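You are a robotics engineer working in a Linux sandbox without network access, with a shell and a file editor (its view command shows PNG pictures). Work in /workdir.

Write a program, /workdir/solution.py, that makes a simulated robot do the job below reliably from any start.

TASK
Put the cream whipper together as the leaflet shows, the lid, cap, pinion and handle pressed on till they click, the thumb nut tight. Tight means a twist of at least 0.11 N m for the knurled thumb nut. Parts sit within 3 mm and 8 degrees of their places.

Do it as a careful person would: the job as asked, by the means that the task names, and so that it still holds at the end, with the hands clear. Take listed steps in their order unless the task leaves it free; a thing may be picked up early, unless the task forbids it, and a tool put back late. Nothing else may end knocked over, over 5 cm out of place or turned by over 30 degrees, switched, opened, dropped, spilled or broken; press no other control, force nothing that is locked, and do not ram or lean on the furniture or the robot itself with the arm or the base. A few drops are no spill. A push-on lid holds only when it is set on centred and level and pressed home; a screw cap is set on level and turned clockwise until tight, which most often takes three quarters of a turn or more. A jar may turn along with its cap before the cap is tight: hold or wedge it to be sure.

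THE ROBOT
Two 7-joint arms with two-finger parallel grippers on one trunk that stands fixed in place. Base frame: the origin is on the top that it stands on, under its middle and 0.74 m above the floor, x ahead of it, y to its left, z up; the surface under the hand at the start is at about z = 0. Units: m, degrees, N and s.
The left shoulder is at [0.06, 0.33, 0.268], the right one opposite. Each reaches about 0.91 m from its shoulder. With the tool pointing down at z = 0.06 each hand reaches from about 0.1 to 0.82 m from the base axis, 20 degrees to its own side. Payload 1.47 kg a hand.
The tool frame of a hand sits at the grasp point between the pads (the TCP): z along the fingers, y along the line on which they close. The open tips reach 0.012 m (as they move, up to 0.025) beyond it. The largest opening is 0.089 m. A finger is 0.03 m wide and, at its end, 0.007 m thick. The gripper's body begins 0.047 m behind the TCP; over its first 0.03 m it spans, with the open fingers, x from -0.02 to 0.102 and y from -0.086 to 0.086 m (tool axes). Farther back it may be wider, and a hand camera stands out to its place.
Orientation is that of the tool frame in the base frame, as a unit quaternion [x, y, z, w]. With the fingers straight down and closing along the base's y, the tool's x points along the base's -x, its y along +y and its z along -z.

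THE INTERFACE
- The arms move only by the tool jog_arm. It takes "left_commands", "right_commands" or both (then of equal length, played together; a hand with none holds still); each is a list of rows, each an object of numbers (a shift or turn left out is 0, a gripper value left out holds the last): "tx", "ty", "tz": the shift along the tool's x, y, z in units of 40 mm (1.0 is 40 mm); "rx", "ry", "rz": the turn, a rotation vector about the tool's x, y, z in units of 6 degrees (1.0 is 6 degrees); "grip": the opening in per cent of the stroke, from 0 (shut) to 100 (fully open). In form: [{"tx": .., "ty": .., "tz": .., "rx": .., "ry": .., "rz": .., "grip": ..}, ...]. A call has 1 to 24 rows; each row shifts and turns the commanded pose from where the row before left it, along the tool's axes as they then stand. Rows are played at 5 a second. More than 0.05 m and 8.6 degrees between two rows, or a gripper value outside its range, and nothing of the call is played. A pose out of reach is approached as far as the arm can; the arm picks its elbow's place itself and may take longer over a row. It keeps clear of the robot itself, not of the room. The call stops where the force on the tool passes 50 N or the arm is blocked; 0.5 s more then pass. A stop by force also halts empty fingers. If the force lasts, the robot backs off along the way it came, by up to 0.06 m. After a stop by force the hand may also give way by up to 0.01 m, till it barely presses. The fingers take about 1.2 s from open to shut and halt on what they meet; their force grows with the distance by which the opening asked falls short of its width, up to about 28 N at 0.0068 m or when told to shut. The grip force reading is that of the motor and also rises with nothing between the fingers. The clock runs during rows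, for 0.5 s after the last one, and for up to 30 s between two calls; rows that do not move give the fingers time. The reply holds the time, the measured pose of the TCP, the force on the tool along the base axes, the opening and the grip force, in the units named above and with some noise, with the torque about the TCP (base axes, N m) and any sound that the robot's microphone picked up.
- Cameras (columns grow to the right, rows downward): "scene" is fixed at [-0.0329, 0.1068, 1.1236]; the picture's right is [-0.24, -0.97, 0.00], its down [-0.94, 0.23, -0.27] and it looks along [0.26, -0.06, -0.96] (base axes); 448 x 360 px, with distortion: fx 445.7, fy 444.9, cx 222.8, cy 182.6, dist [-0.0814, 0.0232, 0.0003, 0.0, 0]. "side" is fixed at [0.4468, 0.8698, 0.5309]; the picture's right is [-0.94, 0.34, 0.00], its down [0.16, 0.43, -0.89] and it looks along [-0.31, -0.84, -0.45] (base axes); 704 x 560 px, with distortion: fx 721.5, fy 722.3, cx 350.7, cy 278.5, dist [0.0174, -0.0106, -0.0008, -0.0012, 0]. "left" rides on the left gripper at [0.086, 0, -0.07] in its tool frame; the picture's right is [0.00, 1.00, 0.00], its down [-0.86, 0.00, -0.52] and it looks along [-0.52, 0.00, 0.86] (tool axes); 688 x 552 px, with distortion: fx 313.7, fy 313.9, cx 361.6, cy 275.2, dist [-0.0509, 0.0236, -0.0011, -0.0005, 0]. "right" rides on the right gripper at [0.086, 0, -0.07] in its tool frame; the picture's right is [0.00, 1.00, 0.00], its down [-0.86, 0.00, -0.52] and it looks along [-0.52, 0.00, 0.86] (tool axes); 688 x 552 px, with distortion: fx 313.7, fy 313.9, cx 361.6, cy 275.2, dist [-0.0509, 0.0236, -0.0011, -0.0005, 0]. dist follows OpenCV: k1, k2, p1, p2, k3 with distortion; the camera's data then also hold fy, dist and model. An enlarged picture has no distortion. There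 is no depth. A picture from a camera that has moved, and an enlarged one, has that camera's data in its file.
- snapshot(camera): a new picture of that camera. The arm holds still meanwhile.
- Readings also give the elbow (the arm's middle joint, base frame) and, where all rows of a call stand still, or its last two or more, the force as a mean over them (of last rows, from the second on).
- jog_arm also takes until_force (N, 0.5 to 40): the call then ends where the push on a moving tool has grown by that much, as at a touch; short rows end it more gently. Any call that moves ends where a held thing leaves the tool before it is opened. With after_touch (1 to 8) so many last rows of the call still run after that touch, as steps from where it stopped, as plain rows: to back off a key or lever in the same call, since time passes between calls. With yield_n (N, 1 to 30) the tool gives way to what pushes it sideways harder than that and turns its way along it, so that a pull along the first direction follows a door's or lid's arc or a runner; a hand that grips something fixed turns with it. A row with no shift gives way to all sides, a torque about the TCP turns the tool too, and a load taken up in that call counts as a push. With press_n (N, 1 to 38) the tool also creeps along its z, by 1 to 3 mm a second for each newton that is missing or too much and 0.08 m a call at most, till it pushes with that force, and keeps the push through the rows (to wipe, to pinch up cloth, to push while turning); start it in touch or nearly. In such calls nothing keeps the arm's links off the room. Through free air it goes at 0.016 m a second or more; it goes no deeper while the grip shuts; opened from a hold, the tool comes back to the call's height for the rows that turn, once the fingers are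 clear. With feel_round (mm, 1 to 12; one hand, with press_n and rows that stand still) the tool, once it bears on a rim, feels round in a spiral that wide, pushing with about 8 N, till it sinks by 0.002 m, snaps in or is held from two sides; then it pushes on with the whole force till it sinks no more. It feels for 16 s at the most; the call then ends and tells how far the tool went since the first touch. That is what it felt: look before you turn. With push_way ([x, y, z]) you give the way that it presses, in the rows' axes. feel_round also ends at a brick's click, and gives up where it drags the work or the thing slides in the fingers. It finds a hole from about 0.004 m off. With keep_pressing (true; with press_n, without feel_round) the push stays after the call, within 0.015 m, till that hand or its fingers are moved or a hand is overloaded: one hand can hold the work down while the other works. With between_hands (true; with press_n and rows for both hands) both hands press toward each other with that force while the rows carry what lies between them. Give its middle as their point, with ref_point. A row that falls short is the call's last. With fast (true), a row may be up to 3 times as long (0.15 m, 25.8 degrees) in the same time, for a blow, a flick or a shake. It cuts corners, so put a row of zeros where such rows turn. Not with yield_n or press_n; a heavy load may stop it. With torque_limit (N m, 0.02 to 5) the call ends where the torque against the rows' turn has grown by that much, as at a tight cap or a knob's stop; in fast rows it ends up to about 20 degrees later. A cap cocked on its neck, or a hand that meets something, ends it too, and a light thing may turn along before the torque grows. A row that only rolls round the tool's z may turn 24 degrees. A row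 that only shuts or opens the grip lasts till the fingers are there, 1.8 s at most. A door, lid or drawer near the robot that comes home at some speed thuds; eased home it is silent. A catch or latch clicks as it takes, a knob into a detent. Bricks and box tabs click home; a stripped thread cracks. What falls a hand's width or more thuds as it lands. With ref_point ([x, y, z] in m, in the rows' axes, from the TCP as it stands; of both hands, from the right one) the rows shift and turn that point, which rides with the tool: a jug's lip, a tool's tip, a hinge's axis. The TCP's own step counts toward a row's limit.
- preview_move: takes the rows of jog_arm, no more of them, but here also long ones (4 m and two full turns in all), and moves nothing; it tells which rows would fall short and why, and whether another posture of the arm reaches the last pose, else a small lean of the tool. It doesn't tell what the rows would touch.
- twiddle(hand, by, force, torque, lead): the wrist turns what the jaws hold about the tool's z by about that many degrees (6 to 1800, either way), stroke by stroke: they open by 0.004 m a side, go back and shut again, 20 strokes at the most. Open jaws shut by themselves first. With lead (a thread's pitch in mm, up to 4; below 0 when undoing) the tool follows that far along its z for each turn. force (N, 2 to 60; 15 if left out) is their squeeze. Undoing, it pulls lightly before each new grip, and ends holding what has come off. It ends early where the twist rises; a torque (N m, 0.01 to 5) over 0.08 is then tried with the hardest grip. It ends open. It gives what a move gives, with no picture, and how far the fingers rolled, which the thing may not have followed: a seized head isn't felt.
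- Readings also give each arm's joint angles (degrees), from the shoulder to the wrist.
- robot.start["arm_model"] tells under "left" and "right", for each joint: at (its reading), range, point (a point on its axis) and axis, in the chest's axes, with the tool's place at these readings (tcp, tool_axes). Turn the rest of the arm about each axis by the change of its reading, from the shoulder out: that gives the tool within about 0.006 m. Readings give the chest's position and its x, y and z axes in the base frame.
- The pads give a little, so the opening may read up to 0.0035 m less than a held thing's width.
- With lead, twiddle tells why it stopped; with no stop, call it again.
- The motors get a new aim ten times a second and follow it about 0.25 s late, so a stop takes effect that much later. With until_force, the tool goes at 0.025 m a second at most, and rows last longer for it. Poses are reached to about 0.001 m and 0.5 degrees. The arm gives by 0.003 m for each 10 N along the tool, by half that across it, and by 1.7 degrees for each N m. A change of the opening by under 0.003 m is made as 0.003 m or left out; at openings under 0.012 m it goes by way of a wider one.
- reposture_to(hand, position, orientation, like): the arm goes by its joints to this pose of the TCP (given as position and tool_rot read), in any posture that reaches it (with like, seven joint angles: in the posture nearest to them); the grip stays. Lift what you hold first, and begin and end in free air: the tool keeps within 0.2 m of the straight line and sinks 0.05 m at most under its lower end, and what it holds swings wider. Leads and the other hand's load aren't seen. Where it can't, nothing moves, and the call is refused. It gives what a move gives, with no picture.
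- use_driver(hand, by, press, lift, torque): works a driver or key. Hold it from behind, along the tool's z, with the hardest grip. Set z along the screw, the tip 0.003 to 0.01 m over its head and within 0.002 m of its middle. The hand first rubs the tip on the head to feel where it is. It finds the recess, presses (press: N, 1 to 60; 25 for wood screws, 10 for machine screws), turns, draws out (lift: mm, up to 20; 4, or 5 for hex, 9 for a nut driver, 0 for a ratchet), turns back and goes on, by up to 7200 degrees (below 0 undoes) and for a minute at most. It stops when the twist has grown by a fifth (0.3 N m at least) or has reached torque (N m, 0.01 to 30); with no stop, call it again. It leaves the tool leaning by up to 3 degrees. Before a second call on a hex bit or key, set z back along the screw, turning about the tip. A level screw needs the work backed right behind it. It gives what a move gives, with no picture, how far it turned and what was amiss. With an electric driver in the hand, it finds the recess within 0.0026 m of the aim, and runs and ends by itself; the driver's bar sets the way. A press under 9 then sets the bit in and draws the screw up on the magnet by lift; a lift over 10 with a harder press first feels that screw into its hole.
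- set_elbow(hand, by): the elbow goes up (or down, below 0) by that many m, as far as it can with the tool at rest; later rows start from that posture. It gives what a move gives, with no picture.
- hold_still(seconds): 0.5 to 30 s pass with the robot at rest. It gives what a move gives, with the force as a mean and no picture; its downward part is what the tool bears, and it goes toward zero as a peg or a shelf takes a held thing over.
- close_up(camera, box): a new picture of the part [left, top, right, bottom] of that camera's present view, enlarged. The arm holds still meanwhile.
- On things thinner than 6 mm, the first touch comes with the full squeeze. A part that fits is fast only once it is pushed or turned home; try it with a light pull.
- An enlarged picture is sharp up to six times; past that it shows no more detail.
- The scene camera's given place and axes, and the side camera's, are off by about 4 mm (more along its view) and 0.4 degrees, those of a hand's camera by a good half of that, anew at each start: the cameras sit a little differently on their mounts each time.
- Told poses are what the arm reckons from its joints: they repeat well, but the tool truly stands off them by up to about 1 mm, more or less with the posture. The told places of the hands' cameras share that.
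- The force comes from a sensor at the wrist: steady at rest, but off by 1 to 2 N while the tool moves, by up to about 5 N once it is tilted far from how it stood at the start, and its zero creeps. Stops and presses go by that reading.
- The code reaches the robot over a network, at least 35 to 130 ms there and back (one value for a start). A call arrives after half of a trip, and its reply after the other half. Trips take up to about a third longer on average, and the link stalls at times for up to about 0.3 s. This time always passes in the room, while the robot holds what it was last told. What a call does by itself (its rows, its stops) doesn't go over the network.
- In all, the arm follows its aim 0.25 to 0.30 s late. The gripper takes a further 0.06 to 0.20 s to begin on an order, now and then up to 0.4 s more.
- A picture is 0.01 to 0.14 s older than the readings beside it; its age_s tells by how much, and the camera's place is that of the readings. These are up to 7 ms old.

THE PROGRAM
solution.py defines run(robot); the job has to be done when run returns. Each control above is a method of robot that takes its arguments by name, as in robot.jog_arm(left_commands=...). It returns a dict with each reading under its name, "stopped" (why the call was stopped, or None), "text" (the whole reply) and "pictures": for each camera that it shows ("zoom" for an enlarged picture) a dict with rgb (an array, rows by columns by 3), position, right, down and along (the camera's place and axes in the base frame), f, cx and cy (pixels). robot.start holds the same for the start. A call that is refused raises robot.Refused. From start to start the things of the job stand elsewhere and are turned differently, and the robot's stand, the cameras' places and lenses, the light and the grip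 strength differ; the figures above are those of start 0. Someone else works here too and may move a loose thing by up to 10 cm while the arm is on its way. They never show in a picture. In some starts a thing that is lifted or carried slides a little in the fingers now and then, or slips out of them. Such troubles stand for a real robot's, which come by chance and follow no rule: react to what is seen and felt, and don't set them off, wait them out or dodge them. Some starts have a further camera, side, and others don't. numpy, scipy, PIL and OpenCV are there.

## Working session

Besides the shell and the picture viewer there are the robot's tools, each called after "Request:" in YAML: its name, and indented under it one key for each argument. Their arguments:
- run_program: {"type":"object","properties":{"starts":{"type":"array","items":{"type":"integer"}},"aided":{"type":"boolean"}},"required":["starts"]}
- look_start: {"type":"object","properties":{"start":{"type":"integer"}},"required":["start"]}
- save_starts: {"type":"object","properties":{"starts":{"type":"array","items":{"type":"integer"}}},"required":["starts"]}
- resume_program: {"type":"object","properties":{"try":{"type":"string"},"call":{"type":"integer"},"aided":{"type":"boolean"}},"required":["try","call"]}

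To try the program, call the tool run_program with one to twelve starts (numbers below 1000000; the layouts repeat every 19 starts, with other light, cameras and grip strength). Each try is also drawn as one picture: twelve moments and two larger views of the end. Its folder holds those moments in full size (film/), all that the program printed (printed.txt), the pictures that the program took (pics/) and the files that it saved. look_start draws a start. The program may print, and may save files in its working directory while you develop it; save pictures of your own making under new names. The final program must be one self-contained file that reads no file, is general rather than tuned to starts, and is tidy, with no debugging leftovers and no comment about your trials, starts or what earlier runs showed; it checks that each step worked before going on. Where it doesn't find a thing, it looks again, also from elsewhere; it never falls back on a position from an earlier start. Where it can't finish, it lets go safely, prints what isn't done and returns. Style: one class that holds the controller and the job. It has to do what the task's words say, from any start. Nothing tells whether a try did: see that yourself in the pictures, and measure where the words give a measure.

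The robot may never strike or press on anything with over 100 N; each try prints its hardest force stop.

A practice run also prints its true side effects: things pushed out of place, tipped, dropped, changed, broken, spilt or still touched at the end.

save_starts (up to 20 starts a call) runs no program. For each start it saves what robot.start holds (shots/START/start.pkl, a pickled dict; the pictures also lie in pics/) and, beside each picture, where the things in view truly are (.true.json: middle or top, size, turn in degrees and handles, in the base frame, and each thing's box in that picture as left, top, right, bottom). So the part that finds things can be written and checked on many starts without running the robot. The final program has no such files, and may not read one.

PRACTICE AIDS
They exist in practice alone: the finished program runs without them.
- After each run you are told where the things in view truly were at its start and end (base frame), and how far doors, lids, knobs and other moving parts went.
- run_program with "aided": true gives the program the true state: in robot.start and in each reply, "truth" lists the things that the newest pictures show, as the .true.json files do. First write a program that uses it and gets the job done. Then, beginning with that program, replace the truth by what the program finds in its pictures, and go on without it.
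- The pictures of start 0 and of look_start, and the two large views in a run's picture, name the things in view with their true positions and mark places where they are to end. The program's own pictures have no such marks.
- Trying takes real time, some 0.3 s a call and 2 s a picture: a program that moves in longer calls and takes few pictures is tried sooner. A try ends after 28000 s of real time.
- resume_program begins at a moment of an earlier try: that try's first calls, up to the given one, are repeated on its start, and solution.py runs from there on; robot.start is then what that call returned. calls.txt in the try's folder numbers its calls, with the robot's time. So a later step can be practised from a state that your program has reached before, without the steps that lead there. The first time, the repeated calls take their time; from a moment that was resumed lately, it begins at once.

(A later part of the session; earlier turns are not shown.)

```bash
cd /workdir && cat src/d_plan.py src/e_move.py
```

```text
    # ------------------------------------------------------------------ reach and clearance

    def skin(self, name):
        """Points spread over a part's surface, in its own frame."""
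        points = []
        for x, y, profile in self.TURNED[name]:
            o = np.array(profile, float)
            for a, b in zip(o, o[1:]):
                for r, z in np.linspace(a, b, int(np.linalg.norm(b - a) / 6) + 2):
                    turn = np.linspace(0, 2 * np.pi, int(r * 1.1) + 4, endpoint=False)
                    points.append(np.c_[x + r * np.cos(turn), y + r * np.sin(turn), z + 0 * turn])
        for middle, half, _ in self.BLOCKS.get(name, ()):
            grid = np.meshgrid(*(np.linspace(-h, h, int(h / 3) + 2) for h in half))
            points.append(np.stack(grid, -1).reshape(-1, 3) + middle)
        return np.unique(np.vstack(points).round(1), axis=0) / 1000

    def obstacles(self, skip=()):
        """Balls (x, y, z, radius) over all that stands on the table, the robot's fixed parts too."""
        balls = [(x, y, .097, .018) for x in np.arange(-.1, .07, .02) for y in (-.015, .015)]
        balls += [(-.005 - .26 * z, 0, .11 + z, .026) for z in np.arange(0, .7, .025)]
        balls += [(0, 0, .02, .06)]
        for arm in self.arms.values():
            x, y = arm['point'][0, :2]
            balls += [(x, y, z, .05) for z in np.arange(.03, .22, .03)]
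            balls += [(x + .057 * np.cos(a), y + .057 * np.sin(a), .004, .008) for a in np.arange(0, 6.3, .2)]
            balls += [(x - .075, y, .035, .035)]
        points = [self.put(T, self.skins[name]) for name, T in self.parts.items() if name not in skip]
        return np.vstack([balls, *self.scenery.values(), *(np.c_[p, np.zeros(len(p))] for p in points)])

    def idle_arm(self, hand):
        """Balls over the room that the robot keeps free round a parked arm."""
        x, y = self.arms[hand]['point'][0, :2]
        return [(x, y, z, r) for z, r in ((.05, .08), (.15, .09), (.27, .135), (.38, .1), (.48, .09), (.57, .09))]

    def hand_gap(self, T, opening, balls):
        """The gripper's clearance at a pose; its body counts 6 mm bigger than it is."""
        middles, halves = self.hand_boxes(opening)
        padding = np.where(np.isin(np.arange(len(middles)), (5, 6, 7, 8)), 0, .006)
        floor = self.put(T, middles)[:, 2] - halves @ np.abs(T[2, :3]) - padding
        gap = (floor + (padding == 0) * .02).min()
        local = (balls[:, :3] - T[:3, 3]) @ T[:3, :3]
        near = self.box_gap(local, (.027, 0, -.122), (.085, .09, .148)) < balls[:, 3] + .025
        if near.any():
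            gaps = self.box_gap(local[near, None], middles, halves) - padding - balls[near, 3:]
            gap = min(gap, gaps.min())
        return min(gap, .02)

    def load_gap(self, name, T, balls):
        """The clearance of a carried part, taken as a cylinder."""
        local = (balls[:, :3] - T[:3, 3]) @ T[:3, :3]
        half = self.height(name) / 2
        d = np.c_[np.hypot(local[:, 0], local[:, 1]) - self.radius(name), np.abs(local[:, 2] - half) - half]
        return (np.linalg.norm(np.maximum(d, 0), axis=1) - balls[:, 3]).min()

    def chain(self, hand, q):
        """Joint places, joint axes and tool poses for rows of joint angles."""
        arm = self.arms[hand]
        R, t = np.tile(np.eye(3), (len(q), 1, 1)), np.zeros((len(q), 3))
        places, axes = [], []
        for point, axis, turn in zip(arm['point'], self.unit(arm['axis']), np.radians(q - arm['at']).T):
            places.append(R @ point + t)
            axes.append(R @ axis)
            R = R @ Rotation.from_rotvec(turn[:, None] * axis).as_matrix()
            t = places[-1] - R @ point
        T = np.tile(np.eye(4), (len(q), 1, 1))
        T[:, :3, :3], T[:, :3, 3] = R, t
        return np.stack(places, 1), np.stack(axes, 1), T @ arm['tool']

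    def joint_room(self, hand, q):
        low, high = self.arms[hand]['range'].T
        return np.minimum(q - low, high - q)

    def solve(self, hand, q, targets, rounds, free=None):
        """Joint angles near q that reach the targets, and which of them do. Unless the free joints
        are given, those near their limits are spared."""
        for _ in range(rounds):
            places, axes, T = self.chain(hand, q)
            turn = Rotation.from_matrix(targets[..., :3, :3] @ T[:, :3, :3].transpose(0, 2, 1)).as_rotvec()
            miss = np.c_[targets[..., :3, 3] - T[:, :3, 3], .2 * turn]
            ease = np.clip(self.joint_room(hand, q) / 25, .15, 1) if free is None else np.tile(free, (len(q), 1))
            J = np.concatenate([np.cross(axes, T[:, None, :3, 3] - places), .2 * axes], 2) * ease[..., None]
            step = J @ np.linalg.solve(J.transpose(0, 2, 1) @ J + 3e-5 * np.eye(6), miss[..., None])
            step = np.degrees(step[..., 0]) * ease
            q = q + step * np.minimum(1, 25 / (np.abs(step).max(1, keepdims=True) + 1e-9))
        return q, np.linalg.norm(miss, axis=1) < .001

    def arm_balls(self, hand, q):
        """Balls over the shoulder (0-2), upper arm (3-5), elbow (6-7), forearm (8-11) and wrist."""
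        places, axes, T = self.chain(hand, q)
        shoulder, top, elbow, wrist = (places[:, i] for i in (1, 2, 3, 5))
        back = axes[:, 4] * np.sign(((elbow - wrist) * axes[:, 4]).sum(1, keepdims=True))
        centres = ([shoulder + k * axes[:, 1] for k in (-.045, 0, .045)]
                   + [shoulder + k * (top - shoulder) for k in (.25, .5, .75)]
                   + [elbow + k * axes[:, 3] for k in (-.035, .035)]
                   + [wrist + k * back for k in (.28, .21, .14, .07)]
                   + [wrist + k * axes[:, 5] for k in (-.025, .025)] + [T[:, :3, 3] - .22 * T[:, :3, 2]])
        return np.stack(centres, 1), np.array([.055] * 8 + [.045] * 7), T

    def arm_gap(self, hand, q, opening, balls):
        """For rows of joint angles: the clearance of the arm from itself and from the balls."""
        centres, radii, T = self.arm_balls(hand, q)
        apart = np.linalg.norm(centres[:, 10:, None] - centres[:, None, :5], axis=-1)
        gaps = [(apart - radii[10:, None] - radii[:5]).min((1, 2))]
        local = (centres[:, :11] - T[:, None, :3, 3]) @ T[:, :3, :3]
        gaps.append((self.box_gap(local[:, :, None], *self.hand_boxes(opening)) - radii[:11, None]).min((1, 2)))
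        moving = centres[:, 5:]
        gaps.append((moving[..., 2] - radii[5:] - .02).min(1))
        balls = balls[balls[:, 2] + balls[:, 3] > moving[..., 2].min() - .09]
        balls = np.vstack([balls[balls[:, 3] > 0], balls[balls[:, 3] == 0][::9] + [0, 0, 0, .015]])
        if len(balls):
            squares = (moving ** 2).sum(-1)[..., None] + (balls[:, :3] ** 2).sum(1) - 2 * moving @ balls[:, :3].T
            gaps.append((np.sqrt(np.abs(squares)) - radii[5:, None] - balls[:, 3]).min((1, 2)))
        return np.min(gaps, 0)

    def postures(self, hand, path, opening, balls):
        """The best joint angles at the path's first pose from which the arm can follow all of it,
        with their cost; None if there are none."""
        arm, end = self.arms[hand], path[-1]
        if np.linalg.norm(end[:3, 3] - .2 * end[:3, 2] - arm['point'][1]) > .85:
            return None
        sign = arm['axis'][0, 2]
        wrist = end[:3, 3] - .2 * end[:3, 2] - arm['point'][0]
        bearing = np.degrees(np.arctan2(wrist[1], wrist[0]))
        seeds = np.array([(bearing - .9 * swivel, -25, swivel, 130, roll, -70 if roll else 70, 0)
                          for swivel in (0, 15, -15, 35, -35, 60, -60, 90, -90) for roll in (0, 150, -150)], float)
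        seeds[:, 0:5:2] *= sign
        R = self.chain(hand, seeds)[2][:, :3, :3].transpose(0, 2, 1) @ end[:3, :3]
        seeds[:, 6] = -sign * np.degrees(np.arctan2(R[:, 1, 0] - R[:, 0, 1], R[:, 0, 0] + R[:, 1, 1]))
        seeds[:, 6] *= -sign * np.sign(arm['axis'][6] @ arm['tool'][:3, 2])
        q, fine = self.solve(hand, seeds, end, 18, np.array([1, 1, 0, 1, 1, 1, 1]))
        q[:, 0::2] = (q[:, 0::2] + 180) % 360 - 180
        cost = np.abs(q[:, 2]) / 100 + np.abs(q[:, 4]) / 150
        room, gap = np.full(len(q), 25.0), np.full(len(q), .03)
        for T in path[::-1]:
            q, reached = self.solve(hand, q, T, 5)
            room = np.min([room, self.joint_room(hand, q).min(1), q[:, 3] - 25], 0)
            fine &= reached & (room > 3)
            if not fine.any():
                return None
            q, cost, room, gap, fine = (a[fine] for a in (q, cost, room, gap, fine))
            gap = np.minimum(gap, self.arm_gap(hand, q, opening, balls))
            fine = gap > 0
        cost = np.where(fine, cost + (25 - room) / 25 + (.03 - gap) * 40, np.inf)
        return (q[cost.argmin()], cost.min()) if fine.any() else None

    def way_in(self, T, back):
        """The poses from travelling height down to T, by way of a hovering one that is back from it."""
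        rise = max(self.travel_height() - T[2, 3] - back[2], 0)
        return ([self.shifted(T, back + np.array([0, 0, k * rise])) for k in (1, .5)]
                + [self.shifted(T, k * np.array(back)) for k in (1, .6, .3, 0)])

    def travel_height(self):
        tallest = max([.13] + [T[2, 3] + self.height(name) for name, T in self.parts.items()])
        hang = .03
        if self.held:
            hang = max(hang, self.put(self.held[2], self.skins[self.held[1]])[:, 2].max())
        return tallest + hang + .05

    def ranked(self, options, balls):
        """Yields those options that are clear and in reach, the best first. An option is a dict
        with hand, tool, opening, back (from there to where it hovers) and cost."""
        waiting = [(o['cost'], i, 0, o) for i, o in enumerate(options)]
        heapq.heapify(waiting)
        around = {hand: np.vstack([balls, self.idle_arm(self.other(hand))]) for hand in self.HANDS}
        while waiting:
            cost, i, stage, o = heapq.heappop(waiting)
            balls = around[o['hand']]
            if stage == 0:
                o['path'] = self.way_in(o['tool'], o['back'])
                gap = .02
                for T in o['path'][::-1]:
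                    gap = min(gap, self.hand_gap(T, o['opening'], balls))
                    if 'load' in o:
                        gap = min(gap, self.load_gap(o['load'][0], T @ o['load'][1], balls))
                    if gap < .001:
                        break
                else:
                    heapq.heappush(waiting, (cost + max(.012 - gap, 0) * 120, i, 1, o))
            elif stage == 1:
                found = self.postures(o['hand'], o['path'], o['opening'], balls)
                if found:
                    o['joints'] = found[0]
                    heapq.heappush(waiting, (cost + found[1], i, 2, o))
            else:
                yield dict(o, cost=cost)

    def tool_pose(self, place, yaw, tilt=0.0):
        """The tool with its camera side toward yaw, leaning away from that side by tilt degrees."""
        return self.pose(place, yaw, -tilt) @ np.diag([1.0, -1, -1, 1])

    # ------------------------------------------------------------------ moving

    def call(self, control, **arguments):
        reply = getattr(self.robot, control)(**arguments)
        self.state.update(reply)
        self.clicked |= 'snap' in reply.get('heard', '') or 'click' in reply.get('heard', '')
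        if self.held and self.opening(self.held[0]) < self.width(self.held[1]) - .005:
            hand, name, _ = self.held
            self.parts[name], self.held, self.aims[hand] = self.where(name), None, self.tool(hand)
            raise self.Setback(f'the {name} has slipped out of the fingers', name)
        return reply

    def tool(self, hand):
        T = self.pose(self.state[hand + '_position'])
        T[:3, :3] = Rotation.from_quat(self.state[hand + '_tool_rot']).as_matrix()
        return T

    def opening(self, hand):
        return self.state[hand + '_grip_width']

    def apart(self, A, B):
        """The distance and the angle between two poses."""
        turn = Rotation.from_matrix(A[:3, :3].T @ B[:3, :3]).magnitude()
        return np.linalg.norm(A[:3, 3] - B[:3, 3]), np.degrees(turn)

    def rows(self, A, B, step, turn=8.0):
        """The rows of a straight move from A to B."""
        way, angle = self.apart(A, B)
        count = int(max(way / step, angle / turn)) + 1
        spin = Rotation.from_matrix(A[:3, :3].T @ B[:3, :3]).as_rotvec() / count
        shift = (B[:3, 3] - A[:3, 3]) @ A[:3, :3] / count
        return [dict(zip(('tx', 'ty', 'tz', 'rx', 'ry', 'rz'),
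                         np.r_[Rotation.from_rotvec(-i * spin).apply(shift) / .04, np.degrees(spin) / 6].tolist()))
                for i in range(count)]

    def jog(self, hand, rows, **options):
        for i in range(0, len(rows), 24):
            reply = self.call('jog_arm', **{hand + '_commands': rows[i:i + 24]}, **options)
            if reply['stopped']:
                break
        return reply

    def move(self, hand, T, step=.035, **options):
        """Goes straight to T; tells whether it got there."""
        reply = self.jog(hand, self.rows(self.aims[hand], T, step), **options)
        way, angle = self.apart(self.tool(hand), T)
        there = not reply['stopped'] and way < .004 and angle < 2
        self.aims[hand] = T if there else self.tool(hand)
        return there

    def grip(self, hand, opening):
        return self.jog(hand, [{'grip': float(np.clip(opening / self.STROKE * 100, 0, 100))}])

    def in_reach(self, hand, path):
        poses = [self.aims[hand], *path]
        rows = [self.rows(A, B, 9, 999)[0] for A, B in zip(poses, poses[1:])]
        return 'short' not in self.call('preview_move', **{hand + '_commands': rows})['text']

    def swing_is_clear(self, hand, start, end, balls):
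        """Whether the hand and its load clear everything while the joints go from start to end."""
        steps = int(np.abs(end - start).max() / 5) + 3
        for T in self.chain(hand, np.linspace(start, end, steps))[2]:
            if self.hand_gap(T, self.opening(hand), balls[balls[:, 3] < .018]) < .012:
                return False
            if self.held and self.held[0] == hand and self.load_gap(self.held[1], T @ self.held[2], balls) < .012:
                return False
        return True

    def travel(self, hand, T, joints):
        """Rises, goes by the joints to a posture over T, and comes down to T."""
        balls, here = self.obstacles(), self.aims[hand]
        now = np.array([self.state[hand + '_joint angles']])
        for level in self.travel_height() + np.array([0, .05, .1, .16, .22]):
            over = [self.shifted(P, (0, 0, max(level - P[2, 3], 0))) for P in (here, T)]
            start, end = self.solve(hand, np.vstack([now, joints]), np.array(over), 8)[0]
            if self.swing_is_clear(hand, start, end, balls):
                break
        if over[0][2, 3] > here[2, 3] + .003:
            self.move(hand, over[0])
        try:
            reply = self.call('reposture_to', hand=hand, position=over[1][:3, 3].tolist(), like=end.tolist(),
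                              orientation=Rotation.from_matrix(over[1][:3, :3]).as_quat().tolist())
        except self.robot.Refused:
            return False
        there = not reply['stopped'] and self.apart(self.tool(hand), over[1])[0] < .004
        self.aims[hand] = over[1] if there else self.tool(hand)
        return there and (over[1][2, 3] < T[2, 3] + .003 or self.move(hand, T))

    def park(self, hand):
        """Takes an arm out to its own side."""
        side = np.sign(self.arms[hand]['point'][0, 1])
        joints = np.array([-75.0, -5, 0, 105, 0, 85, 0])
        T = self.chain(hand, joints[None])[2][0]
        if self.apart(self.tool(hand), T)[0] > .02 and not self.travel(hand, T, joints):
            self.move(hand, self.shifted(self.aims[hand], (0, side * .05, .05)))

    def approach(self, options, balls=None):
        """Takes a hand to the hovering pose of the best option that the arm can really follow."""
        balls = self.obstacles() if balls is None else balls
        tried = []
        for o in self.ranked(options, balls):
            hand = o['hand']
            alike = [other for other in tried if other['hand'] == hand]
            if len(alike) > 5 or any(d < .02 and a < 25 for d, a in (self.apart(o['tool'], t['tool']) for t in alike)):
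                continue
            tried.append(o)
            self.park(self.other(hand))
            self.active = hand
            if self.travel(hand, o['path'][0], o['joints']) and self.in_reach(hand, o['path'][2::3]):
                if not (self.held and self.held[0] == hand) and abs(self.opening(hand) - o['opening']) > .002:
                    self.grip(hand, o['opening'])
                if self.move(hand, o['path'][2]):
                    return o
        return None

    def other(self, hand):
        return self.HANDS[hand == 'left']

    # ------------------------------------------------------------------ pictures

    def camera_pose(self, pic):
        T = self.pose(pic['position'])
        T[:3, :3] = Rotation.from_matrix(np.c_[pic['right'], pic['down'], pic['along']]).as_matrix()
        return T

    def prepared(self, camera, pic):
        """The picture with its camera's corrected pose and, of a hand's camera, the tool's pose."""
        pic = dict(pic, eye=self.camera_pose(pic))
        if camera in self.HANDS:
            pic.update(tool=pic['eye'] @ np.linalg.inv(self.mounts[camera]), opening=self.opening(camera),
                       eye=pic['eye'] @ self.corrections[camera])
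        return pic

    def snapshot(self, camera):
        return self.prepared(camera, self.call('snapshot', camera=camera)['pictures'][camera])

    def close_up(self, hand, things, margin):
        """An enlarged picture of the given parts with a margin round them."""
        lens = dict(self.lenses[hand], eye=self.tool(hand) @ self.mounts[hand] @ self.corrections[hand])
        pixels, depth = self.project(lens, np.vstack([self.put(T, self.skins[name]) for name, T in things]))
        size = np.array(lens['rgb'].shape[1::-1])
        pad = (margin * lens['f'] / np.maximum(depth, .05))[:, None]
        low, high = np.clip((pixels - pad).min(0), 0, size), np.clip((pixels + pad).max(0), 0, size)
        half = size / 2 * np.clip(((high - low) / size).max(), 1 / 5.5, .98)
        centre = np.clip((low + high) / 2, half, size - half)
        box = np.r_[centre - half, centre + half].round().astype(int).tolist()
        return self.prepared(hand, self.call('close_up', camera=hand, box=box)['pictures']['zoom'])
```

```bash
cd /workdir && cat src/f_find.py src/f_look.py
```

```text
    # ------------------------------------------------------------------ finding things

    def uncovered(self, pic, skip=()):
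        """The pixels that show neither the robot nor a known thing."""
        clear = np.ones(pic['rgb'].shape[:2], np.uint8)
        balls = self.obstacles(skip)
        if self.held:
            points = self.put(self.where(self.held[1]), self.skins[self.held[1]])
            balls = np.vstack([balls, np.c_[points, np.zeros(len(points))]])
        pixels, depth = self.project(pic, balls[:, :3])
        sizes = (balls[:, 3] + .006) * pic['f'] / np.maximum(depth, .03)
        for pixel, size in zip(pixels[depth > .03].clip(-3000, 3000), sizes[depth > .03]):
            cv2.circle(clear, pixel.round().astype(int).tolist(), int(size + .5), 0, -1)
        if 'tool' in pic:
            middles, halves = self.hand_boxes(pic['opening'])
            signs = np.array(list(itertools.product((-1, 1), repeat=3)))
            for i in [0, *range(5, len(middles))]:
                pixels, depth = self.project(pic, self.put(pic['tool'], middles[i] + signs * (halves[i] + .001)))
                if (depth > .01).sum() > 3:
                    cv2.fillConvexPoly(clear, cv2.convexHull(pixels[depth > .01].astype(np.int32)), 0)
        return clear.astype(np.float32)

    def from_above(self, pic, image, level):
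        """An image of the picture's size laid out over the table's cells, as seen at a height."""
        pixels, depth = self.project(pic, self.cells + [0, 0, level])
        pixels[depth < .03] = -9
        return cv2.remap(image, pixels.astype(np.float32), None, cv2.INTER_LINEAR)

    def tones(self, pic):
        """Per pixel: log brightness, red over green and yellow over blue."""
        logs = np.log(cv2.GaussianBlur(pic['rgb'], (0, 0), .7).astype(np.float32) + 8)
        return logs @ np.float32([[1 / 3, 1, .5], [1 / 3, -1, .5], [1 / 3, 0, -1]])

    def against_table(self, pic, clear):
        """The tones of a wide picture less those of the table, whose brightness varies."""
        tones = self.tones(pic)
        table = self.from_above(pic, tones, 0)[self.from_above(pic, clear, 0) > .99]
        table = np.median(table if len(table) else tones.reshape(-1, 3), axis=0)
        filled = np.where(clear > 0, tones[..., 0], table[0])
        tones[..., 0] -= cv2.medianBlur((filled * 45).astype(np.uint8), 101) / 45
        tones[..., 1:] -= table[1:]
        return tones

    def coloured(self, name, tones):
        """From 0 to 1, how well tones go with a thing's colour."""
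        low, high = np.float32(self.LOOKS[name][1:]).T
        return np.clip(np.minimum(tones - low, high - tones) / np.float32([.15, .04, .06]) + .5, 0, 1).prod(-1)

    def patches(self, pic, tones, clear, name):
        """The best few spots of a thing's colour and size, as (score, name, place)."""
        level, inner, outer = np.array(self.LOOKS[name][0]) / 1000
        seen = self.from_above(pic, clear, level)
        match = self.from_above(pic, self.coloured(name, tones) * clear, level)
        span = np.arange(-int((1.3 * outer + .014) / self.CELL), int((1.3 * outer + .014) / self.CELL) + 1)
        r = np.hypot(span, span[:, None]) * self.CELL
        means = []
        for kernel in ((r >= inner) & (r <= outer), (r < inner - .006) | (r > 1.1 * outer + .006) & (r <= r[0].min())):
            kernel = np.float32(kernel / kernel.sum())
            total, share = (cv2.filter2D(a, -1, kernel, borderType=cv2.BORDER_CONSTANT) for a in (match, seen))
            means.append(total / np.maximum(share, .3 if name == 'bowl' else .6))
        small = name in self.SMALL
        score, found = means[0] - means[1] * (1 + small), []
        while score.max() > .2 + .3 * small and len(found) < 4:
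            place = self.cells[np.unravel_index(score.argmax(), score.shape)]
            found.append((score.max(), name, place))
            score[np.linalg.norm(self.cells - place, axis=-1) < outer + .015] = 0
        return found

    def resting(self, name, place, lean):
        """The pose of a part that rests on the table at that lean, with its middle over a place."""
        T = self.pose(place, 0, lean) @ self.pose((0, 0, -self.height(name) / 2))
        return self.shifted(T, (0, 0, -self.put(T, self.skins[name])[:, 2].min()))

    def identify(self, pic, wide, tones, names, place):
        """Which of the named things lies about there: (score, name, pose)."""
        best = (0, None, None)
        for name in names:
            for unusual, lean in enumerate(self.RESTS.get(name, (0,))):
                period = 360 if 0 < lean < 180 else self.PERIODS.get(name, 0)
                T, share = self.fit(pic, [(name, self.resting(name, place, lean))], .006 + self.radius(name) / 3,
                                    [5, 5, 2, .1, .1, 8 * (period > 0)], range(0, period, 10) or (0,))
                points = self.put(T, self.skins[name])
                points = points[~self.hidden(wide, points, [(name, T)])]
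                if len(points):
                    colour = self.coloured(name, self.sample(tones, self.project(wide, points)[0])).mean()
                    self.note('identify', pic, [(name, T)], share, colour)  # DEV
                    best = max(best, (share * min(1, .6 + colour) * (.85 if unusual else 1), name, T), key=lambda b: b[0])
        return best

    def scan(self, camera, wide, near=None):
        """Goes through the spots in a wide picture that nothing known explains (near a place, if
        given), and notes the things that close-ups show there."""
        loose = [name for name in self.LOOKS if name not in self.built and name not in (self.held or ())[1:2]]
        clear = self.uncovered(wide)
        tones = self.against_table(wide, clear)
        spots = [spot for name in loose for spot in self.patches(wide, tones, clear, name)]
        if 'jar' not in self.parts:
            spots += [(0, 'jar', place) for _, name, place in spots if name == 'nut']
        checked = []
        for score, name, place in sorted(spots, key=lambda s: (s[1] in self.SMALL, -s[0])):
            small = name in self.SMALL
            pixel = self.project(wide, place + [0, 0, self.LOOKS[name][0][0] / 1000])[0]
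            if (near is not None and np.linalg.norm(place[:2] - near[:2]) > .17
                    or small and self.sample(clear, pixel)[0] < .5
                    or any(np.linalg.norm(place - p) < r for p, r in checked)):
                continue
            pic = self.close_up(camera, [(name, self.resting(name, place, 0))], .022)
            names = [n for n in loose if n in self.SMALL] if small else [name]
            print('spot', name, place, round(score, 2))  # DEV
            score, name, T = self.identify(pic, wide, tones, names, place)
            print('  ->', name, round(score, 2))  # DEV
            if score > .35:
                self.parts[name] = T
                clear = self.uncovered(wide)
            if score > .35 or small:
                checked.append((place, .02))

    def find_leaflet(self, pics):
        """Puts the leaning leaflet, found by its bright border, among the scenery."""
        def sheet(across, up):
            return np.c_[(up - .5) * .193, across * .21, up * .265]

        along, up = np.linspace(-.95, .95, 12), np.linspace(.05, .7, 8)
        inner, outer = (np.vstack([sheet(along, np.full(12, d / .33)) * [1, 1, d > 0],
                                   sheet(np.full(8, d / .21 - 1), up), sheet(np.full(8, 1 - d / .21), up)])
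                        for d in (.008, -.008))
        places = np.stack(np.meshgrid(np.arange(.35, .85, .008), np.arange(-.5, .6, .008), [0]), -1).reshape(-1, 1, 3)
        images = []
        for pic in pics:
            bright = self.tones(pic)[..., 0]
            images.append(np.dstack([cv2.dilate(bright, np.ones((3, 3))), self.uncovered(pic)]))
        best = (0, None)
        for yaw in range(-36, 37, 3):
            score = 0
            for pic, image in zip(pics, images):
                a, b = (self.sample(image, self.project(pic, places + self.put(self.pose(yaw=yaw), p))[0])
                        for p in (inner, outer))
                score += (np.clip(a[..., 0] - b[..., 0], -.4, .4) * (a[..., 1] + b[..., 1] > 1.99)).sum(1)
            if score.max() > best[0]:
                best = score.max(), self.pose(places[score.argmax(), 0], yaw)
        print('leaflet', best[0], best[1][:2, 3], self.yaw(best[1]))  # DEV
        if best[0] < 6:
            return False
        across, up = (a.ravel() for a in np.meshgrid(np.linspace(-1, 1, 25), np.linspace(0, 1, 19)))
        points = self.put(best[1], sheet(across, up))
        self.scenery['leaflet'] = np.c_[points, np.full(len(points), .014)]
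        return True

    # ------------------------------------------------------------------ keeping track of the parts

    def where(self, name):
        if self.held and self.held[1] == name:
            return self.tool(self.held[0]) @ self.held[2]
        return self.parts[name]

    def in_view(self, skip):
        """The parts other than those given, with their poses."""
        names = [*self.parts, *(self.held[1:2] if self.held else ())]
        return [(name, self.where(name)) for name in names if name not in skip]

    def fit(self, pic, things, span, slack, turns=(0,), frame=None):
        """Searches round the given poses and fits the edges. Gives the first part's pose and the share
        of the edges that was found."""
        others = self.in_view([name for name, _ in things])
        best = self.refine(pic, things, others, slack, frame)
        if best[1] < .75:
            for move in self.search(pic, things, others, span, turns, None if frame is None else frame.T[::2]):
                found = self.refine(pic, [(name, move @ T) for name, T in things], others, slack, frame)
                best = found if found[1] > best[1] + .02 else best
                if best[1] > .75:
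                    break
        return best

    def measure(self, hand, name, span):
        """Measures anew a part that rests by itself; tells whether it is still about there."""
        T = self.parts[name]
        turned = name in self.PERIODS or self.lean(T) > 20
        pic = self.close_up(hand, [(name, T)], span + .004)
        T, share = self.fit(pic, [(name, T)], span, [5, 5, .4, .1, .1, 8 * turned], (-9, 0, 9) if turned else (0,))
        self.note('measure', pic, [(name, T)], share)  # DEV
        if share > .45:
            self.parts[name] = T
        return share > .45

    def whipper(self):
        """The built-in parts that show from outside; the first carries the others."""
        inner = ('jar', 'dasher') if 'lid' in self.built else ('dasher',)
        return [(name, self.parts[name]) for name in sorted(self.built, key=lambda n: n != 'lid') if name not in inner]

    def shift_whipper(self, T):
        move = T @ np.linalg.inv(self.whipper()[0][1])
        self.parts.update({name: move @ self.parts[name] for name in self.built})

    def measure_whipper(self, hand, span=.008):
        """Measures anew the parts that are put together so far, as one thing."""
        things = self.whipper()
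        turns = (0,) if 'lid' not in self.built else range(-12, 13, 4) if span < .05 else range(0, 360, 10)
        pic = self.close_up(hand, things, span)
        T, share = self.fit(pic, things, span, [5, 5, .7, .2, .2, 6 * (len(turns) > 1)], turns)
        self.note('whipper', pic, [(n, T @ np.linalg.inv(things[0][1]) @ P) for n, P in things], share)  # DEV
        if share > .38:
            self.shift_whipper(T)
        return share > .38

    def measure_pin(self, hand, name):
        """Takes a close look at what a part goes on, and corrects the whipper's place by that."""
        seat, things = self.seat(name), self.whipper()
        pic = self.close_up(hand, [(name, seat), (name, self.shifted(seat, (0, 0, self.slide(name) / 2)))], .004)
        T, share = self.refine(pic, things, self.in_view([n for n, _ in things]), [1, 1, .3, 0, 0, 0])
        self.note('pin', pic, [(n, T @ np.linalg.inv(things[0][1]) @ P) for n, P in things], share)  # DEV
        print('      pin moved', (T - things[0][1])[:3, 3] * 1000)  # DEV
        if share > .45:
            self.shift_whipper(T)

    def measure_load(self):
        """Measures how the carried part lies in the fingers; tells whether it was made out."""
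        hand, name, own = self.held
        pic = self.close_up(hand, [(name, self.where(name))], .01)
        slack = [2, 1, 2, 1, 4, 1.5 * (name in self.PERIODS)]
        T, share = self.fit(pic, [(name, pic['tool'] @ own)], .006, slack, frame=pic['tool'][:3, :3])
        self.note('load', pic, [(name, T)], share)  # DEV
        if share > .45:
            self.held = hand, name, np.linalg.inv(pic['tool']) @ T
        return share > .45

    def calibrate(self, hand):
        """Finds how a hand's camera sits on its mount, from views of one big part all round."""
        base = self.arms[hand]['point'][0, :2]
        for name in sorted(('lid', 'ring'), key=lambda n: abs(np.linalg.norm(self.parts[n][:2, 3] - base) - .35)):
            slopes, places = [], []
            for height, yaws in ((.26, (0, 120, 240)), (.14, (240, 120, 0))):
                for yaw in yaws:
                    place = (*self.parts[name][:2, 3], height)
                    if not self.approach([dict(hand=hand, tool=self.tool_pose(place, yaw + off), opening=self.STROKE,
                                               back=np.zeros(3), cost=abs(off) / 30) for off in range(-45, 46, 15)]):
                        continue
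                    pic = self.close_up(hand, [(name, self.parts[name])], .012)
                    T, share = self.fit(pic, [(name, self.parts[name])], .008, [8, 8, 8, .3, .3, 5 * (name == 'lid')])
                    self.note('calibrate', pic, [(name, T)], share)  # DEV
                    if share > .5:
                        axes, ray = pic['eye'][:3, :3], T[:3, 3] - pic['eye'][:3, 3]
                        slopes.append(np.c_[axes * .003, np.cross(axes.T, ray).T * .006, -np.eye(3)[:, :2]])
                        places.append(T[:3, 3] - self.parts[name][:3, 3] * [1, 1, 0])
            if len(places) < 5:
                continue
            A, b = np.vstack(slopes), -np.hstack(places)
            x = np.linalg.solve(A.T @ A + np.eye(8) * .0002 ** 2, A.T @ b)
            print('calibration', hand, x[:3] * 3, np.degrees(x[3:6] * .006), ((A @ x - b) * 1000).round(2))  # DEV
            if np.abs(A @ x - b).max() < .001:
                correction = self.pose(x[:3] * .003)
                correction[:3, :3] = Rotation.from_rotvec(x[3:6] * .006).as_matrix()
                self.corrections[hand] = self.corrections[hand] @ correction
                return True
        return False
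```

```bash
cd /workdir && cat src/g_grasp.py src/h_handle.py
```

```text
    # ------------------------------------------------------------------ choosing grasps

    def width(self, name):
        return self.GRIPS[name][4] / 1000

    def slide(self, name):
        return self.STEPS[name][2] / 1000

    def holds(self, name, T):
        """Ways for the pads to lie on a part that rests at T, the best first. Each has the part's pose
        in the tool frame (own), the tool poses that give it, and a cost."""
        x, y, low, high, width = np.array(self.GRIPS[name]) / 1000
        line = self.put(T, np.linspace([x, y, low], [x, y, high], 20))
        lying = 30 < self.lean(T) < 150
        if lying:
            facings = np.degrees(np.arctan2(T[1, 2], T[0, 2])) + np.array([0, 180])
        else:
            facings = self.yaw(T) + np.array(self.FACINGS.get(name, (0,)))
        turns = (0,) if lying or name in ('lid', 'wheel') else range(0, 360, 20)
        grid = np.stack(np.meshgrid(np.arange(-.016, .0161, .001), [0], np.arange(-.016, .0161, .0005)), -1).reshape(-1, 3)
        found = []
        for facing, tilt in itertools.product(facings, (0, 10, -10, 20, -20, 30, 40, 50, 55, 60)):
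            R = self.tool_pose((0, 0, 0), facing, tilt)[:3, :3]
            tips = line[0] + grid @ R.T
            on_pad = (line - tips[:, None]) @ R
            held = ((np.abs(on_pad[..., 0]) < .0145) & (on_pad[..., 2] < .0001)).mean(1)
            corners = tips[:, None] + np.outer([-.015, .015], R[:, 0])
            above_foot = ((corners - T[:3, 3]) @ T[:3, 2]).min(1)
            deep = np.clip(-on_pad[..., 2].mean(1), 0, .006) if lying else 0
            costs = (2 * (1 - held) + 25 * np.abs(on_pad[..., 0].mean(1)) + 10 * np.abs(grid[:, 2]) - 150 * deep
                     + abs(tilt) / 25)
            costs[(corners[..., 2].min(1) < .0018) | (held * (high - low) < .003)] = np.inf
            clear = above_foot > {'wheel': .0078, 'nut': .0065, 'handle': .027, 'dasher': .07}.get(name, .0018)
            i = (costs + 2 * ~clear).argmin()
            if np.isfinite(costs[i]) and (clear[i] or name != 'wheel'):
                tool = self.tool_pose(tips[i], facing, tilt) @ self.pose((0, 0, -self.tip(width)))
                own = np.linalg.inv(tool) @ T
                found.append(dict(own=own, cost=costs[i] + abs(110 - self.lean(own)) / 50 * lying, turns=turns))
        return sorted(found, key=lambda hold: hold['cost'])

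    def takes(self, hand, name, T, hold):
        """Options to take a part that rests at T with that hold."""
        options = []
        for turn in hold['turns']:
            own = hold['own'] @ self.pose(yaw=-turn)
            tool = T @ np.linalg.inv(own)
            top = self.put(T, self.skins[name])[:, 2].max()
            options.append(dict(hand=hand, tool=tool, own=own, opening=self.width(name) + .014, cost=0,
                                back=-tool[:3, 2] * np.clip(top - tool[2, 3] + .045, .05, .09)))
        return options

    def seat(self, name):
        parent, place, _ = self.STEPS[name]
        P = self.parts[parent]
        return self.pose(self.put(P, np.array(place) / 1000), self.yaw(P))

    def seatings(self, hand, name, own):
        """Options to bring a part that lies so in the fingers onto its seat. The ring stops short
        of it, where the inner finger meets the jar's rim."""
        short = self.slide(name) * (name == 'ring')
        fixed = self.obstacles(self.parts)
        if name in ('ring', 'nut') and self.lean(own) < 173:
            return []
        options = []
        for turn in (0,) if name == 'wheel' else range(0, 360, 20):
            goal = self.seat(name) @ self.pose(yaw=turn)
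            cost = 0
            if name == 'lid':
                crank = self.put(goal, [.073, 0, .06])
                cost = 25 * max(.2 - (np.linalg.norm(fixed[:, :3] - crank, axis=1) - fixed[:, 3]).min(), 0)
            options.append(dict(hand=hand, tool=self.shifted(goal, (0, 0, short)) @ np.linalg.inv(own), turn=turn,
                                short=short, opening=self.width(name) + .008, cost=cost,
                                back=np.array([0, 0, self.slide(name) - short + (.085 if name == 'wheel' else .05)])))
        return options

    def layings(self, hand, name, own, P):
        """Options to leave a part that lies so in the fingers resting at P."""
        lean, opening = self.lean(P), self.width(name) + .012
        lying = 30 < lean < 150
        level = np.linalg.inv(own)[:3, 1]
        roll = np.degrees(np.arctan2(level[0], level[1]))
        options = []
        for off, turn in itertools.product((0, 7, -7, 14, -14), (0, 180) if lying else range(0, 360, 30)):
            if name in ('lid', 'wheel', 'ring') and off or name in ('handle', 'dasher') and abs(off) > 7:
                continue
            goal = self.pose(yaw=self.yaw(P) + turn * (not lying), pitch=lean + off) @ self.pose(yaw=roll + turn * lying)
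            goal = self.shifted(goal, self.middle(name, P) - self.middle(name, goal))
            goal[2, 3] -= self.put(goal, self.skins[name])[:, 2].min()
            tool = goal @ np.linalg.inv(own)
            tips = self.put(tool, [(x, 0, self.tip(opening)) for x in (-.015, .015)])
            short = max(.001 - tips[:, 2].min(), 0)
            if short < .003 and tool[2, 2] < -.4:
                options.append(dict(hand=hand, tool=self.shifted(tool, (0, 0, short)), goal=goal, short=short,
                                    opening=opening, back=np.array([0, 0, .04]), load=(name, own),
                                    cost=abs(off) / 7 + 500 * short))
        return options

    def route(self, name, T, ends, balls, barred=(), enough=3):
        """The cheapest of the first few hands and holds found that take a part from T to one of the
        options that ends gives."""
        found = []
        for hold in self.holds(name, T):
            if len(found) >= enough or any(way['cost'] < hold['cost'] + 1.5 for way in found):
                break
            for hand in self.HANDS:
                if any(hand == h and self.apart(hold['own'], own)[1] < 15 for h, own in barred):
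                    continue
                stages, cost = [ends(hand, hold['own']), self.takes(hand, name, T, hold)], hold['cost']
                for options in sorted(stages, key=len):
                    cost += next(self.ranked(options, balls), {'cost': np.inf})['cost']
                    if np.isinf(cost):
                        break
                else:
                    found.append(dict(hand=hand, hold=hold, cost=cost))
        return min(found, key=lambda way: way['cost'], default=None)

    def free_places(self, balls):
        """A few places in the middle of the table with the most room round them."""
        places = self.cells[::10, ::10].reshape(-1, 3)
        places = places[(np.abs(places[:, 0] - .32) < .15) & (np.abs(places[:, 1]) < .42)]
        balls = balls[balls[:, 2] < .2]
        balls = np.vstack([balls[balls[:, 3] > 0], balls[balls[:, 3] == 0][::5]])
        room = (np.linalg.norm(places[:, None, :2] - balls[:, :2], axis=-1) - balls[:, 3]).min(1)
        score, found = np.minimum(room, .16) - .12 * np.abs(places[:, 1]), []
        for _ in range(4):
            found.append(places[score.argmax()])
            score[np.linalg.norm(places - found[-1], axis=1) < .1] = -1
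        return found

    def plan(self, name, barred):
        """How to take a part, and where to lay it down first if it can't go straight to its seat."""
        T, balls = self.parts[name], self.obstacles([name])

        def to_seat(hand, own):
            return self.seatings(hand, name, own)

        direct = self.route(name, T, to_seat, balls, barred)
        if direct:
            return direct, None
        lean, side = self.lean(T), max(self.RESTS.get(name, (0,)), key=lambda a: 30 < a < 150)
        for rest in [side] if lean > 150 else [0] if lean < 30 else [0, side]:
            for place in self.free_places(balls):
                for yaw in (180, 135, -135, 90, -90, 45, -45, 0) if rest else (0,):
                    P = self.pose(place, yaw) @ self.resting(name, (0, 0, 0), rest)
                    way = self.route(name, T, lambda hand, own: self.layings(hand, name, own, P), balls, barred)
                    if way and self.route(name, P, to_seat, balls, enough=1):
                        return way, P
        raise self.Setback(f'there is no way to take the {name}')

    # ------------------------------------------------------------------ handling the parts

    def pick(self, name, way):
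        """Takes a part off the table and lifts it a little."""
        hand, balls = way['hand'], self.obstacles([name])
        o = self.approach(self.takes(hand, name, self.parts[name], way['hold']), balls)
        if not o:
            self.barred.append((hand, way['hold']['own']))
            raise self.Setback(f'the {hand} hand does not get to the {name}')
        if not self.measure(hand, name, .008):
            raise self.Setback(f'the {name} is not where it was', name)
        T = self.parts[name] @ np.linalg.inv(o['own'])
        if self.hand_gap(T, o['opening'], balls) < 0:
            raise self.Setback(f'the {name} needs another grasp')
        self.move(hand, self.shifted(T, o['back'] * .7))
        if not self.move(hand, T, step=.004, until_force=6) and self.apart(self.tool(hand), T)[0] > .002:
            self.tell(hand, 'met')  # DEV
            self.barred.append((hand, way['hold']['own']))
            raise self.Setback(f'the fingers met something on their way to the {name}', name)
        off = np.linalg.inv(self.tool(hand)) @ T
        self.grip(hand, 0)
        self.tell(hand, f'gripped {name} off {off[:3, 3] * 1000} tilt {180 - self.lean(T):.0f}')  # DEV
        if not -.004 < self.opening(hand) - self.width(name) < .002:
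            raise self.Setback(f'the fingers missed the {name}', name)
        del self.parts[name]
        self.held = hand, name, self.shifted(o['own'], off[:3, 3] * [1, 0, 1])
        self.move(hand, self.shifted(self.aims[hand], (0, 0, .006)), step=.004)
        self.move(hand, self.shifted(T, o['back'] * .6 + [0, 0, .01]), step=.01)
        self.check_load()

    def check_load(self):
        if not self.measure_load():
            raise self.Setback(f'the {self.held[1]} lies badly in the fingers')

    def rise(self, hand, by, step=.035):
        self.move(hand, self.shifted(self.aims[hand], (0, 0, by)), step)

    def let_go(self):
        hand, name, _ = self.held
        self.parts[name], self.held = self.where(name), None
        self.grip(hand, self.width(name) + .009)
        self.rise(hand, .02, .006)
        self.rise(hand, .04)

    def lower(self, hand, T, force):
        """Comes down to a little under T, or till it bears; gives the height above T."""
        self.move(hand, self.shifted(T, (0, 0, -.002)), step=.0025, until_force=force)
        return self.tool(hand)[2, 3] - T[2, 3]

    def push(self, hand, force, rows=7, **options):
        """Presses straight down with a force; gives how far the tool sank."""
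        before = self.tool(hand)
        self.jog(hand, [{}] * rows, press_n=force, push_way=(-before[2, :3]).tolist(), **options)
        self.aims[hand] = self.tool(hand)
        return before[2, 3] - self.tool(hand)[2, 3]

    def lay_down(self, P):
        """Leaves the carried part resting at about P."""
        hand, name, _ = self.held
        o = self.approach(self.layings(hand, name, self.held[2], P))
        if not o:
            raise self.Setback(f'the {hand} hand does not get to a place for the {name}')
        self.check_load()
        T = self.shifted(o['goal'], (0, 0, o['short'])) @ np.linalg.inv(self.held[2])
        self.move(hand, self.shifted(T, (0, 0, .01)), step=.01)
        self.lower(hand, T, 3)
        self.tell(hand, f'laid {name} short {o["short"]:.4f} lean {self.lean(o["goal"]):.0f} tilt {180 - self.lean(T):.0f}')  # DEV
        self.let_go()
        self.parts[name] = P if self.lean(P) > 30 else self.pose(P[:3, 3], self.yaw(o['goal']))
        if not self.measure(hand, name, .012):
            raise self.Setback(f'the {name} has not stayed where it was put', name)

    # ------------------------------------------------------------------ putting a part in its place

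    def line_up(self):
        """Brings the carried part just over its pin; gives the pose that it will have on its seat."""
        hand, name, _ = self.held
        for _ in range(3):
            o = self.approach(self.seatings(hand, name, self.held[2]))
            if not o:
                raise self.Setback(f'the {hand} hand does not get the {name} to its place')
            self.check_load()
            if not self.measure_whipper(hand):
                raise self.Setback('the jar is not where it was', 'jar')

            def over(gap):
                goal = self.seat(name) @ self.pose(yaw=o['turn'])
                return self.shifted(goal, (0, 0, self.slide(name) + gap)) @ np.linalg.inv(self.held[2])

            way, angle = self.apart(over(o['short'] - self.slide(name)), o['tool'])
            if way < .008 and angle < 7 and self.move(hand, over(.014), step=.015):
                self.check_load()
                if name != 'wheel':
                    self.measure_pin(hand, name)
                self.move(hand, over(.0035), step=.004)
                self.miss(name, self.seat(name), 'lined up')  # DEV
                return self.seat(name) @ self.pose(yaw=o['turn'])
        raise self.Setback(f'the {name} does not stay put in the fingers')

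    def slide_on(self):
        """Sets the carried part on its pin or neck, as far as it goes under a light push."""
        hand, name, _ = self.held
        goal = self.line_up()
        T = goal @ np.linalg.inv(self.held[2])
        left = self.lower(hand, T, 5)
        self.miss(name, goal, 'touch')  # DEV
        if name in ('ring', 'nut'):
            return goal
        felt = False
        for _ in range(8):
            if left < .0025:
                return goal
            sunk = self.push(hand, 7, 10, yield_n=1.5)
            self.miss(name, goal, 'pushed')  # DEV
            if sunk < .0005 and left > .004 and not felt:
                sunk, felt = self.push(hand, 9, feel_round=2.5), True
                self.miss(name, goal, 'felt')  # DEV
            left = self.tool(hand)[2, 3] - T[2, 3]
            if sunk < .0005:
                break
        if left > .004:
            raise self.Setback(f'the {name} does not go on')
        return goal

    def press_home(self, name):
        """Presses a part down with the fingertips, harder and harder, till it clicks."""
        opening = .016 if name == 'lid' else 0
        top = self.put(self.seat(name), [0, 0, .0135 if name == 'lid' else self.height(name)])
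        o = self.approach([dict(hand=hand, tool=self.tool_pose(top + [0, 0, self.tip(opening) + .003], yaw),
                                opening=opening, back=np.array([0, 0, .03]), cost=2 * (hand != self.active))
                           for hand in self.HANDS for yaw in range(0, 360, 20)])
        if not o:
            raise self.Setback(f'no hand gets over the {name}')
        hand, T = o['hand'], self.shifted(o['tool'], (0, 0, -.003))
        self.move(hand, self.shifted(T, (0, 0, .012)), step=.01)
        self.lower(hand, T, 3)
        for force in (8, 14, 20, 26, 32, 38):
            if not self.clicked:
                self.push(hand, force, yield_n=2)
                self.tell(hand, f'pressed {force} left {(self.tool(hand)[2, 3] - T[2, 3]) * 1000:.1f}')  # DEV
        self.rise(hand, .02, .005)
        self.aims[hand] = self.tool(hand)
        self.rise(hand, .03)
        if not self.clicked:
            raise self.Setback(f'the {name} has not clicked')

    def check_seated(self, name):
        """Measures the whipper and the part on it; raises a setback unless the part is in its place."""
        hand = self.active
        own = np.linalg.inv(self.seat(name)) @ self.parts[name]
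        if not self.measure_whipper(hand):
            raise self.Setback('the jar is not where it was', 'jar')
        goal = self.parts[name] = self.seat(name) @ self.pose(yaw=self.yaw(own))
        pic = self.close_up(hand, [(name, goal)], .012)
        T, share = self.fit(pic, [(name, goal)], .003, [1, 1, 4, 2, 2, 5 * (name in self.PERIODS)])
        self.note('seated', pic, [(name, T)], share)  # DEV
        print('  seated off', (T - goal)[:3, 3] * 1000, 'yaw', self.yaw(np.linalg.inv(self.seat(name)) @ T))  # DEV
        if share < .4:
            raise self.Setback(f'the {name} is not seen in its place', name)
        self.parts[name] = self.pose(goal[:3, 3], self.yaw(T))
        return self.apart(T, goal)[0] < .0025 and self.lean(T) < 4
```

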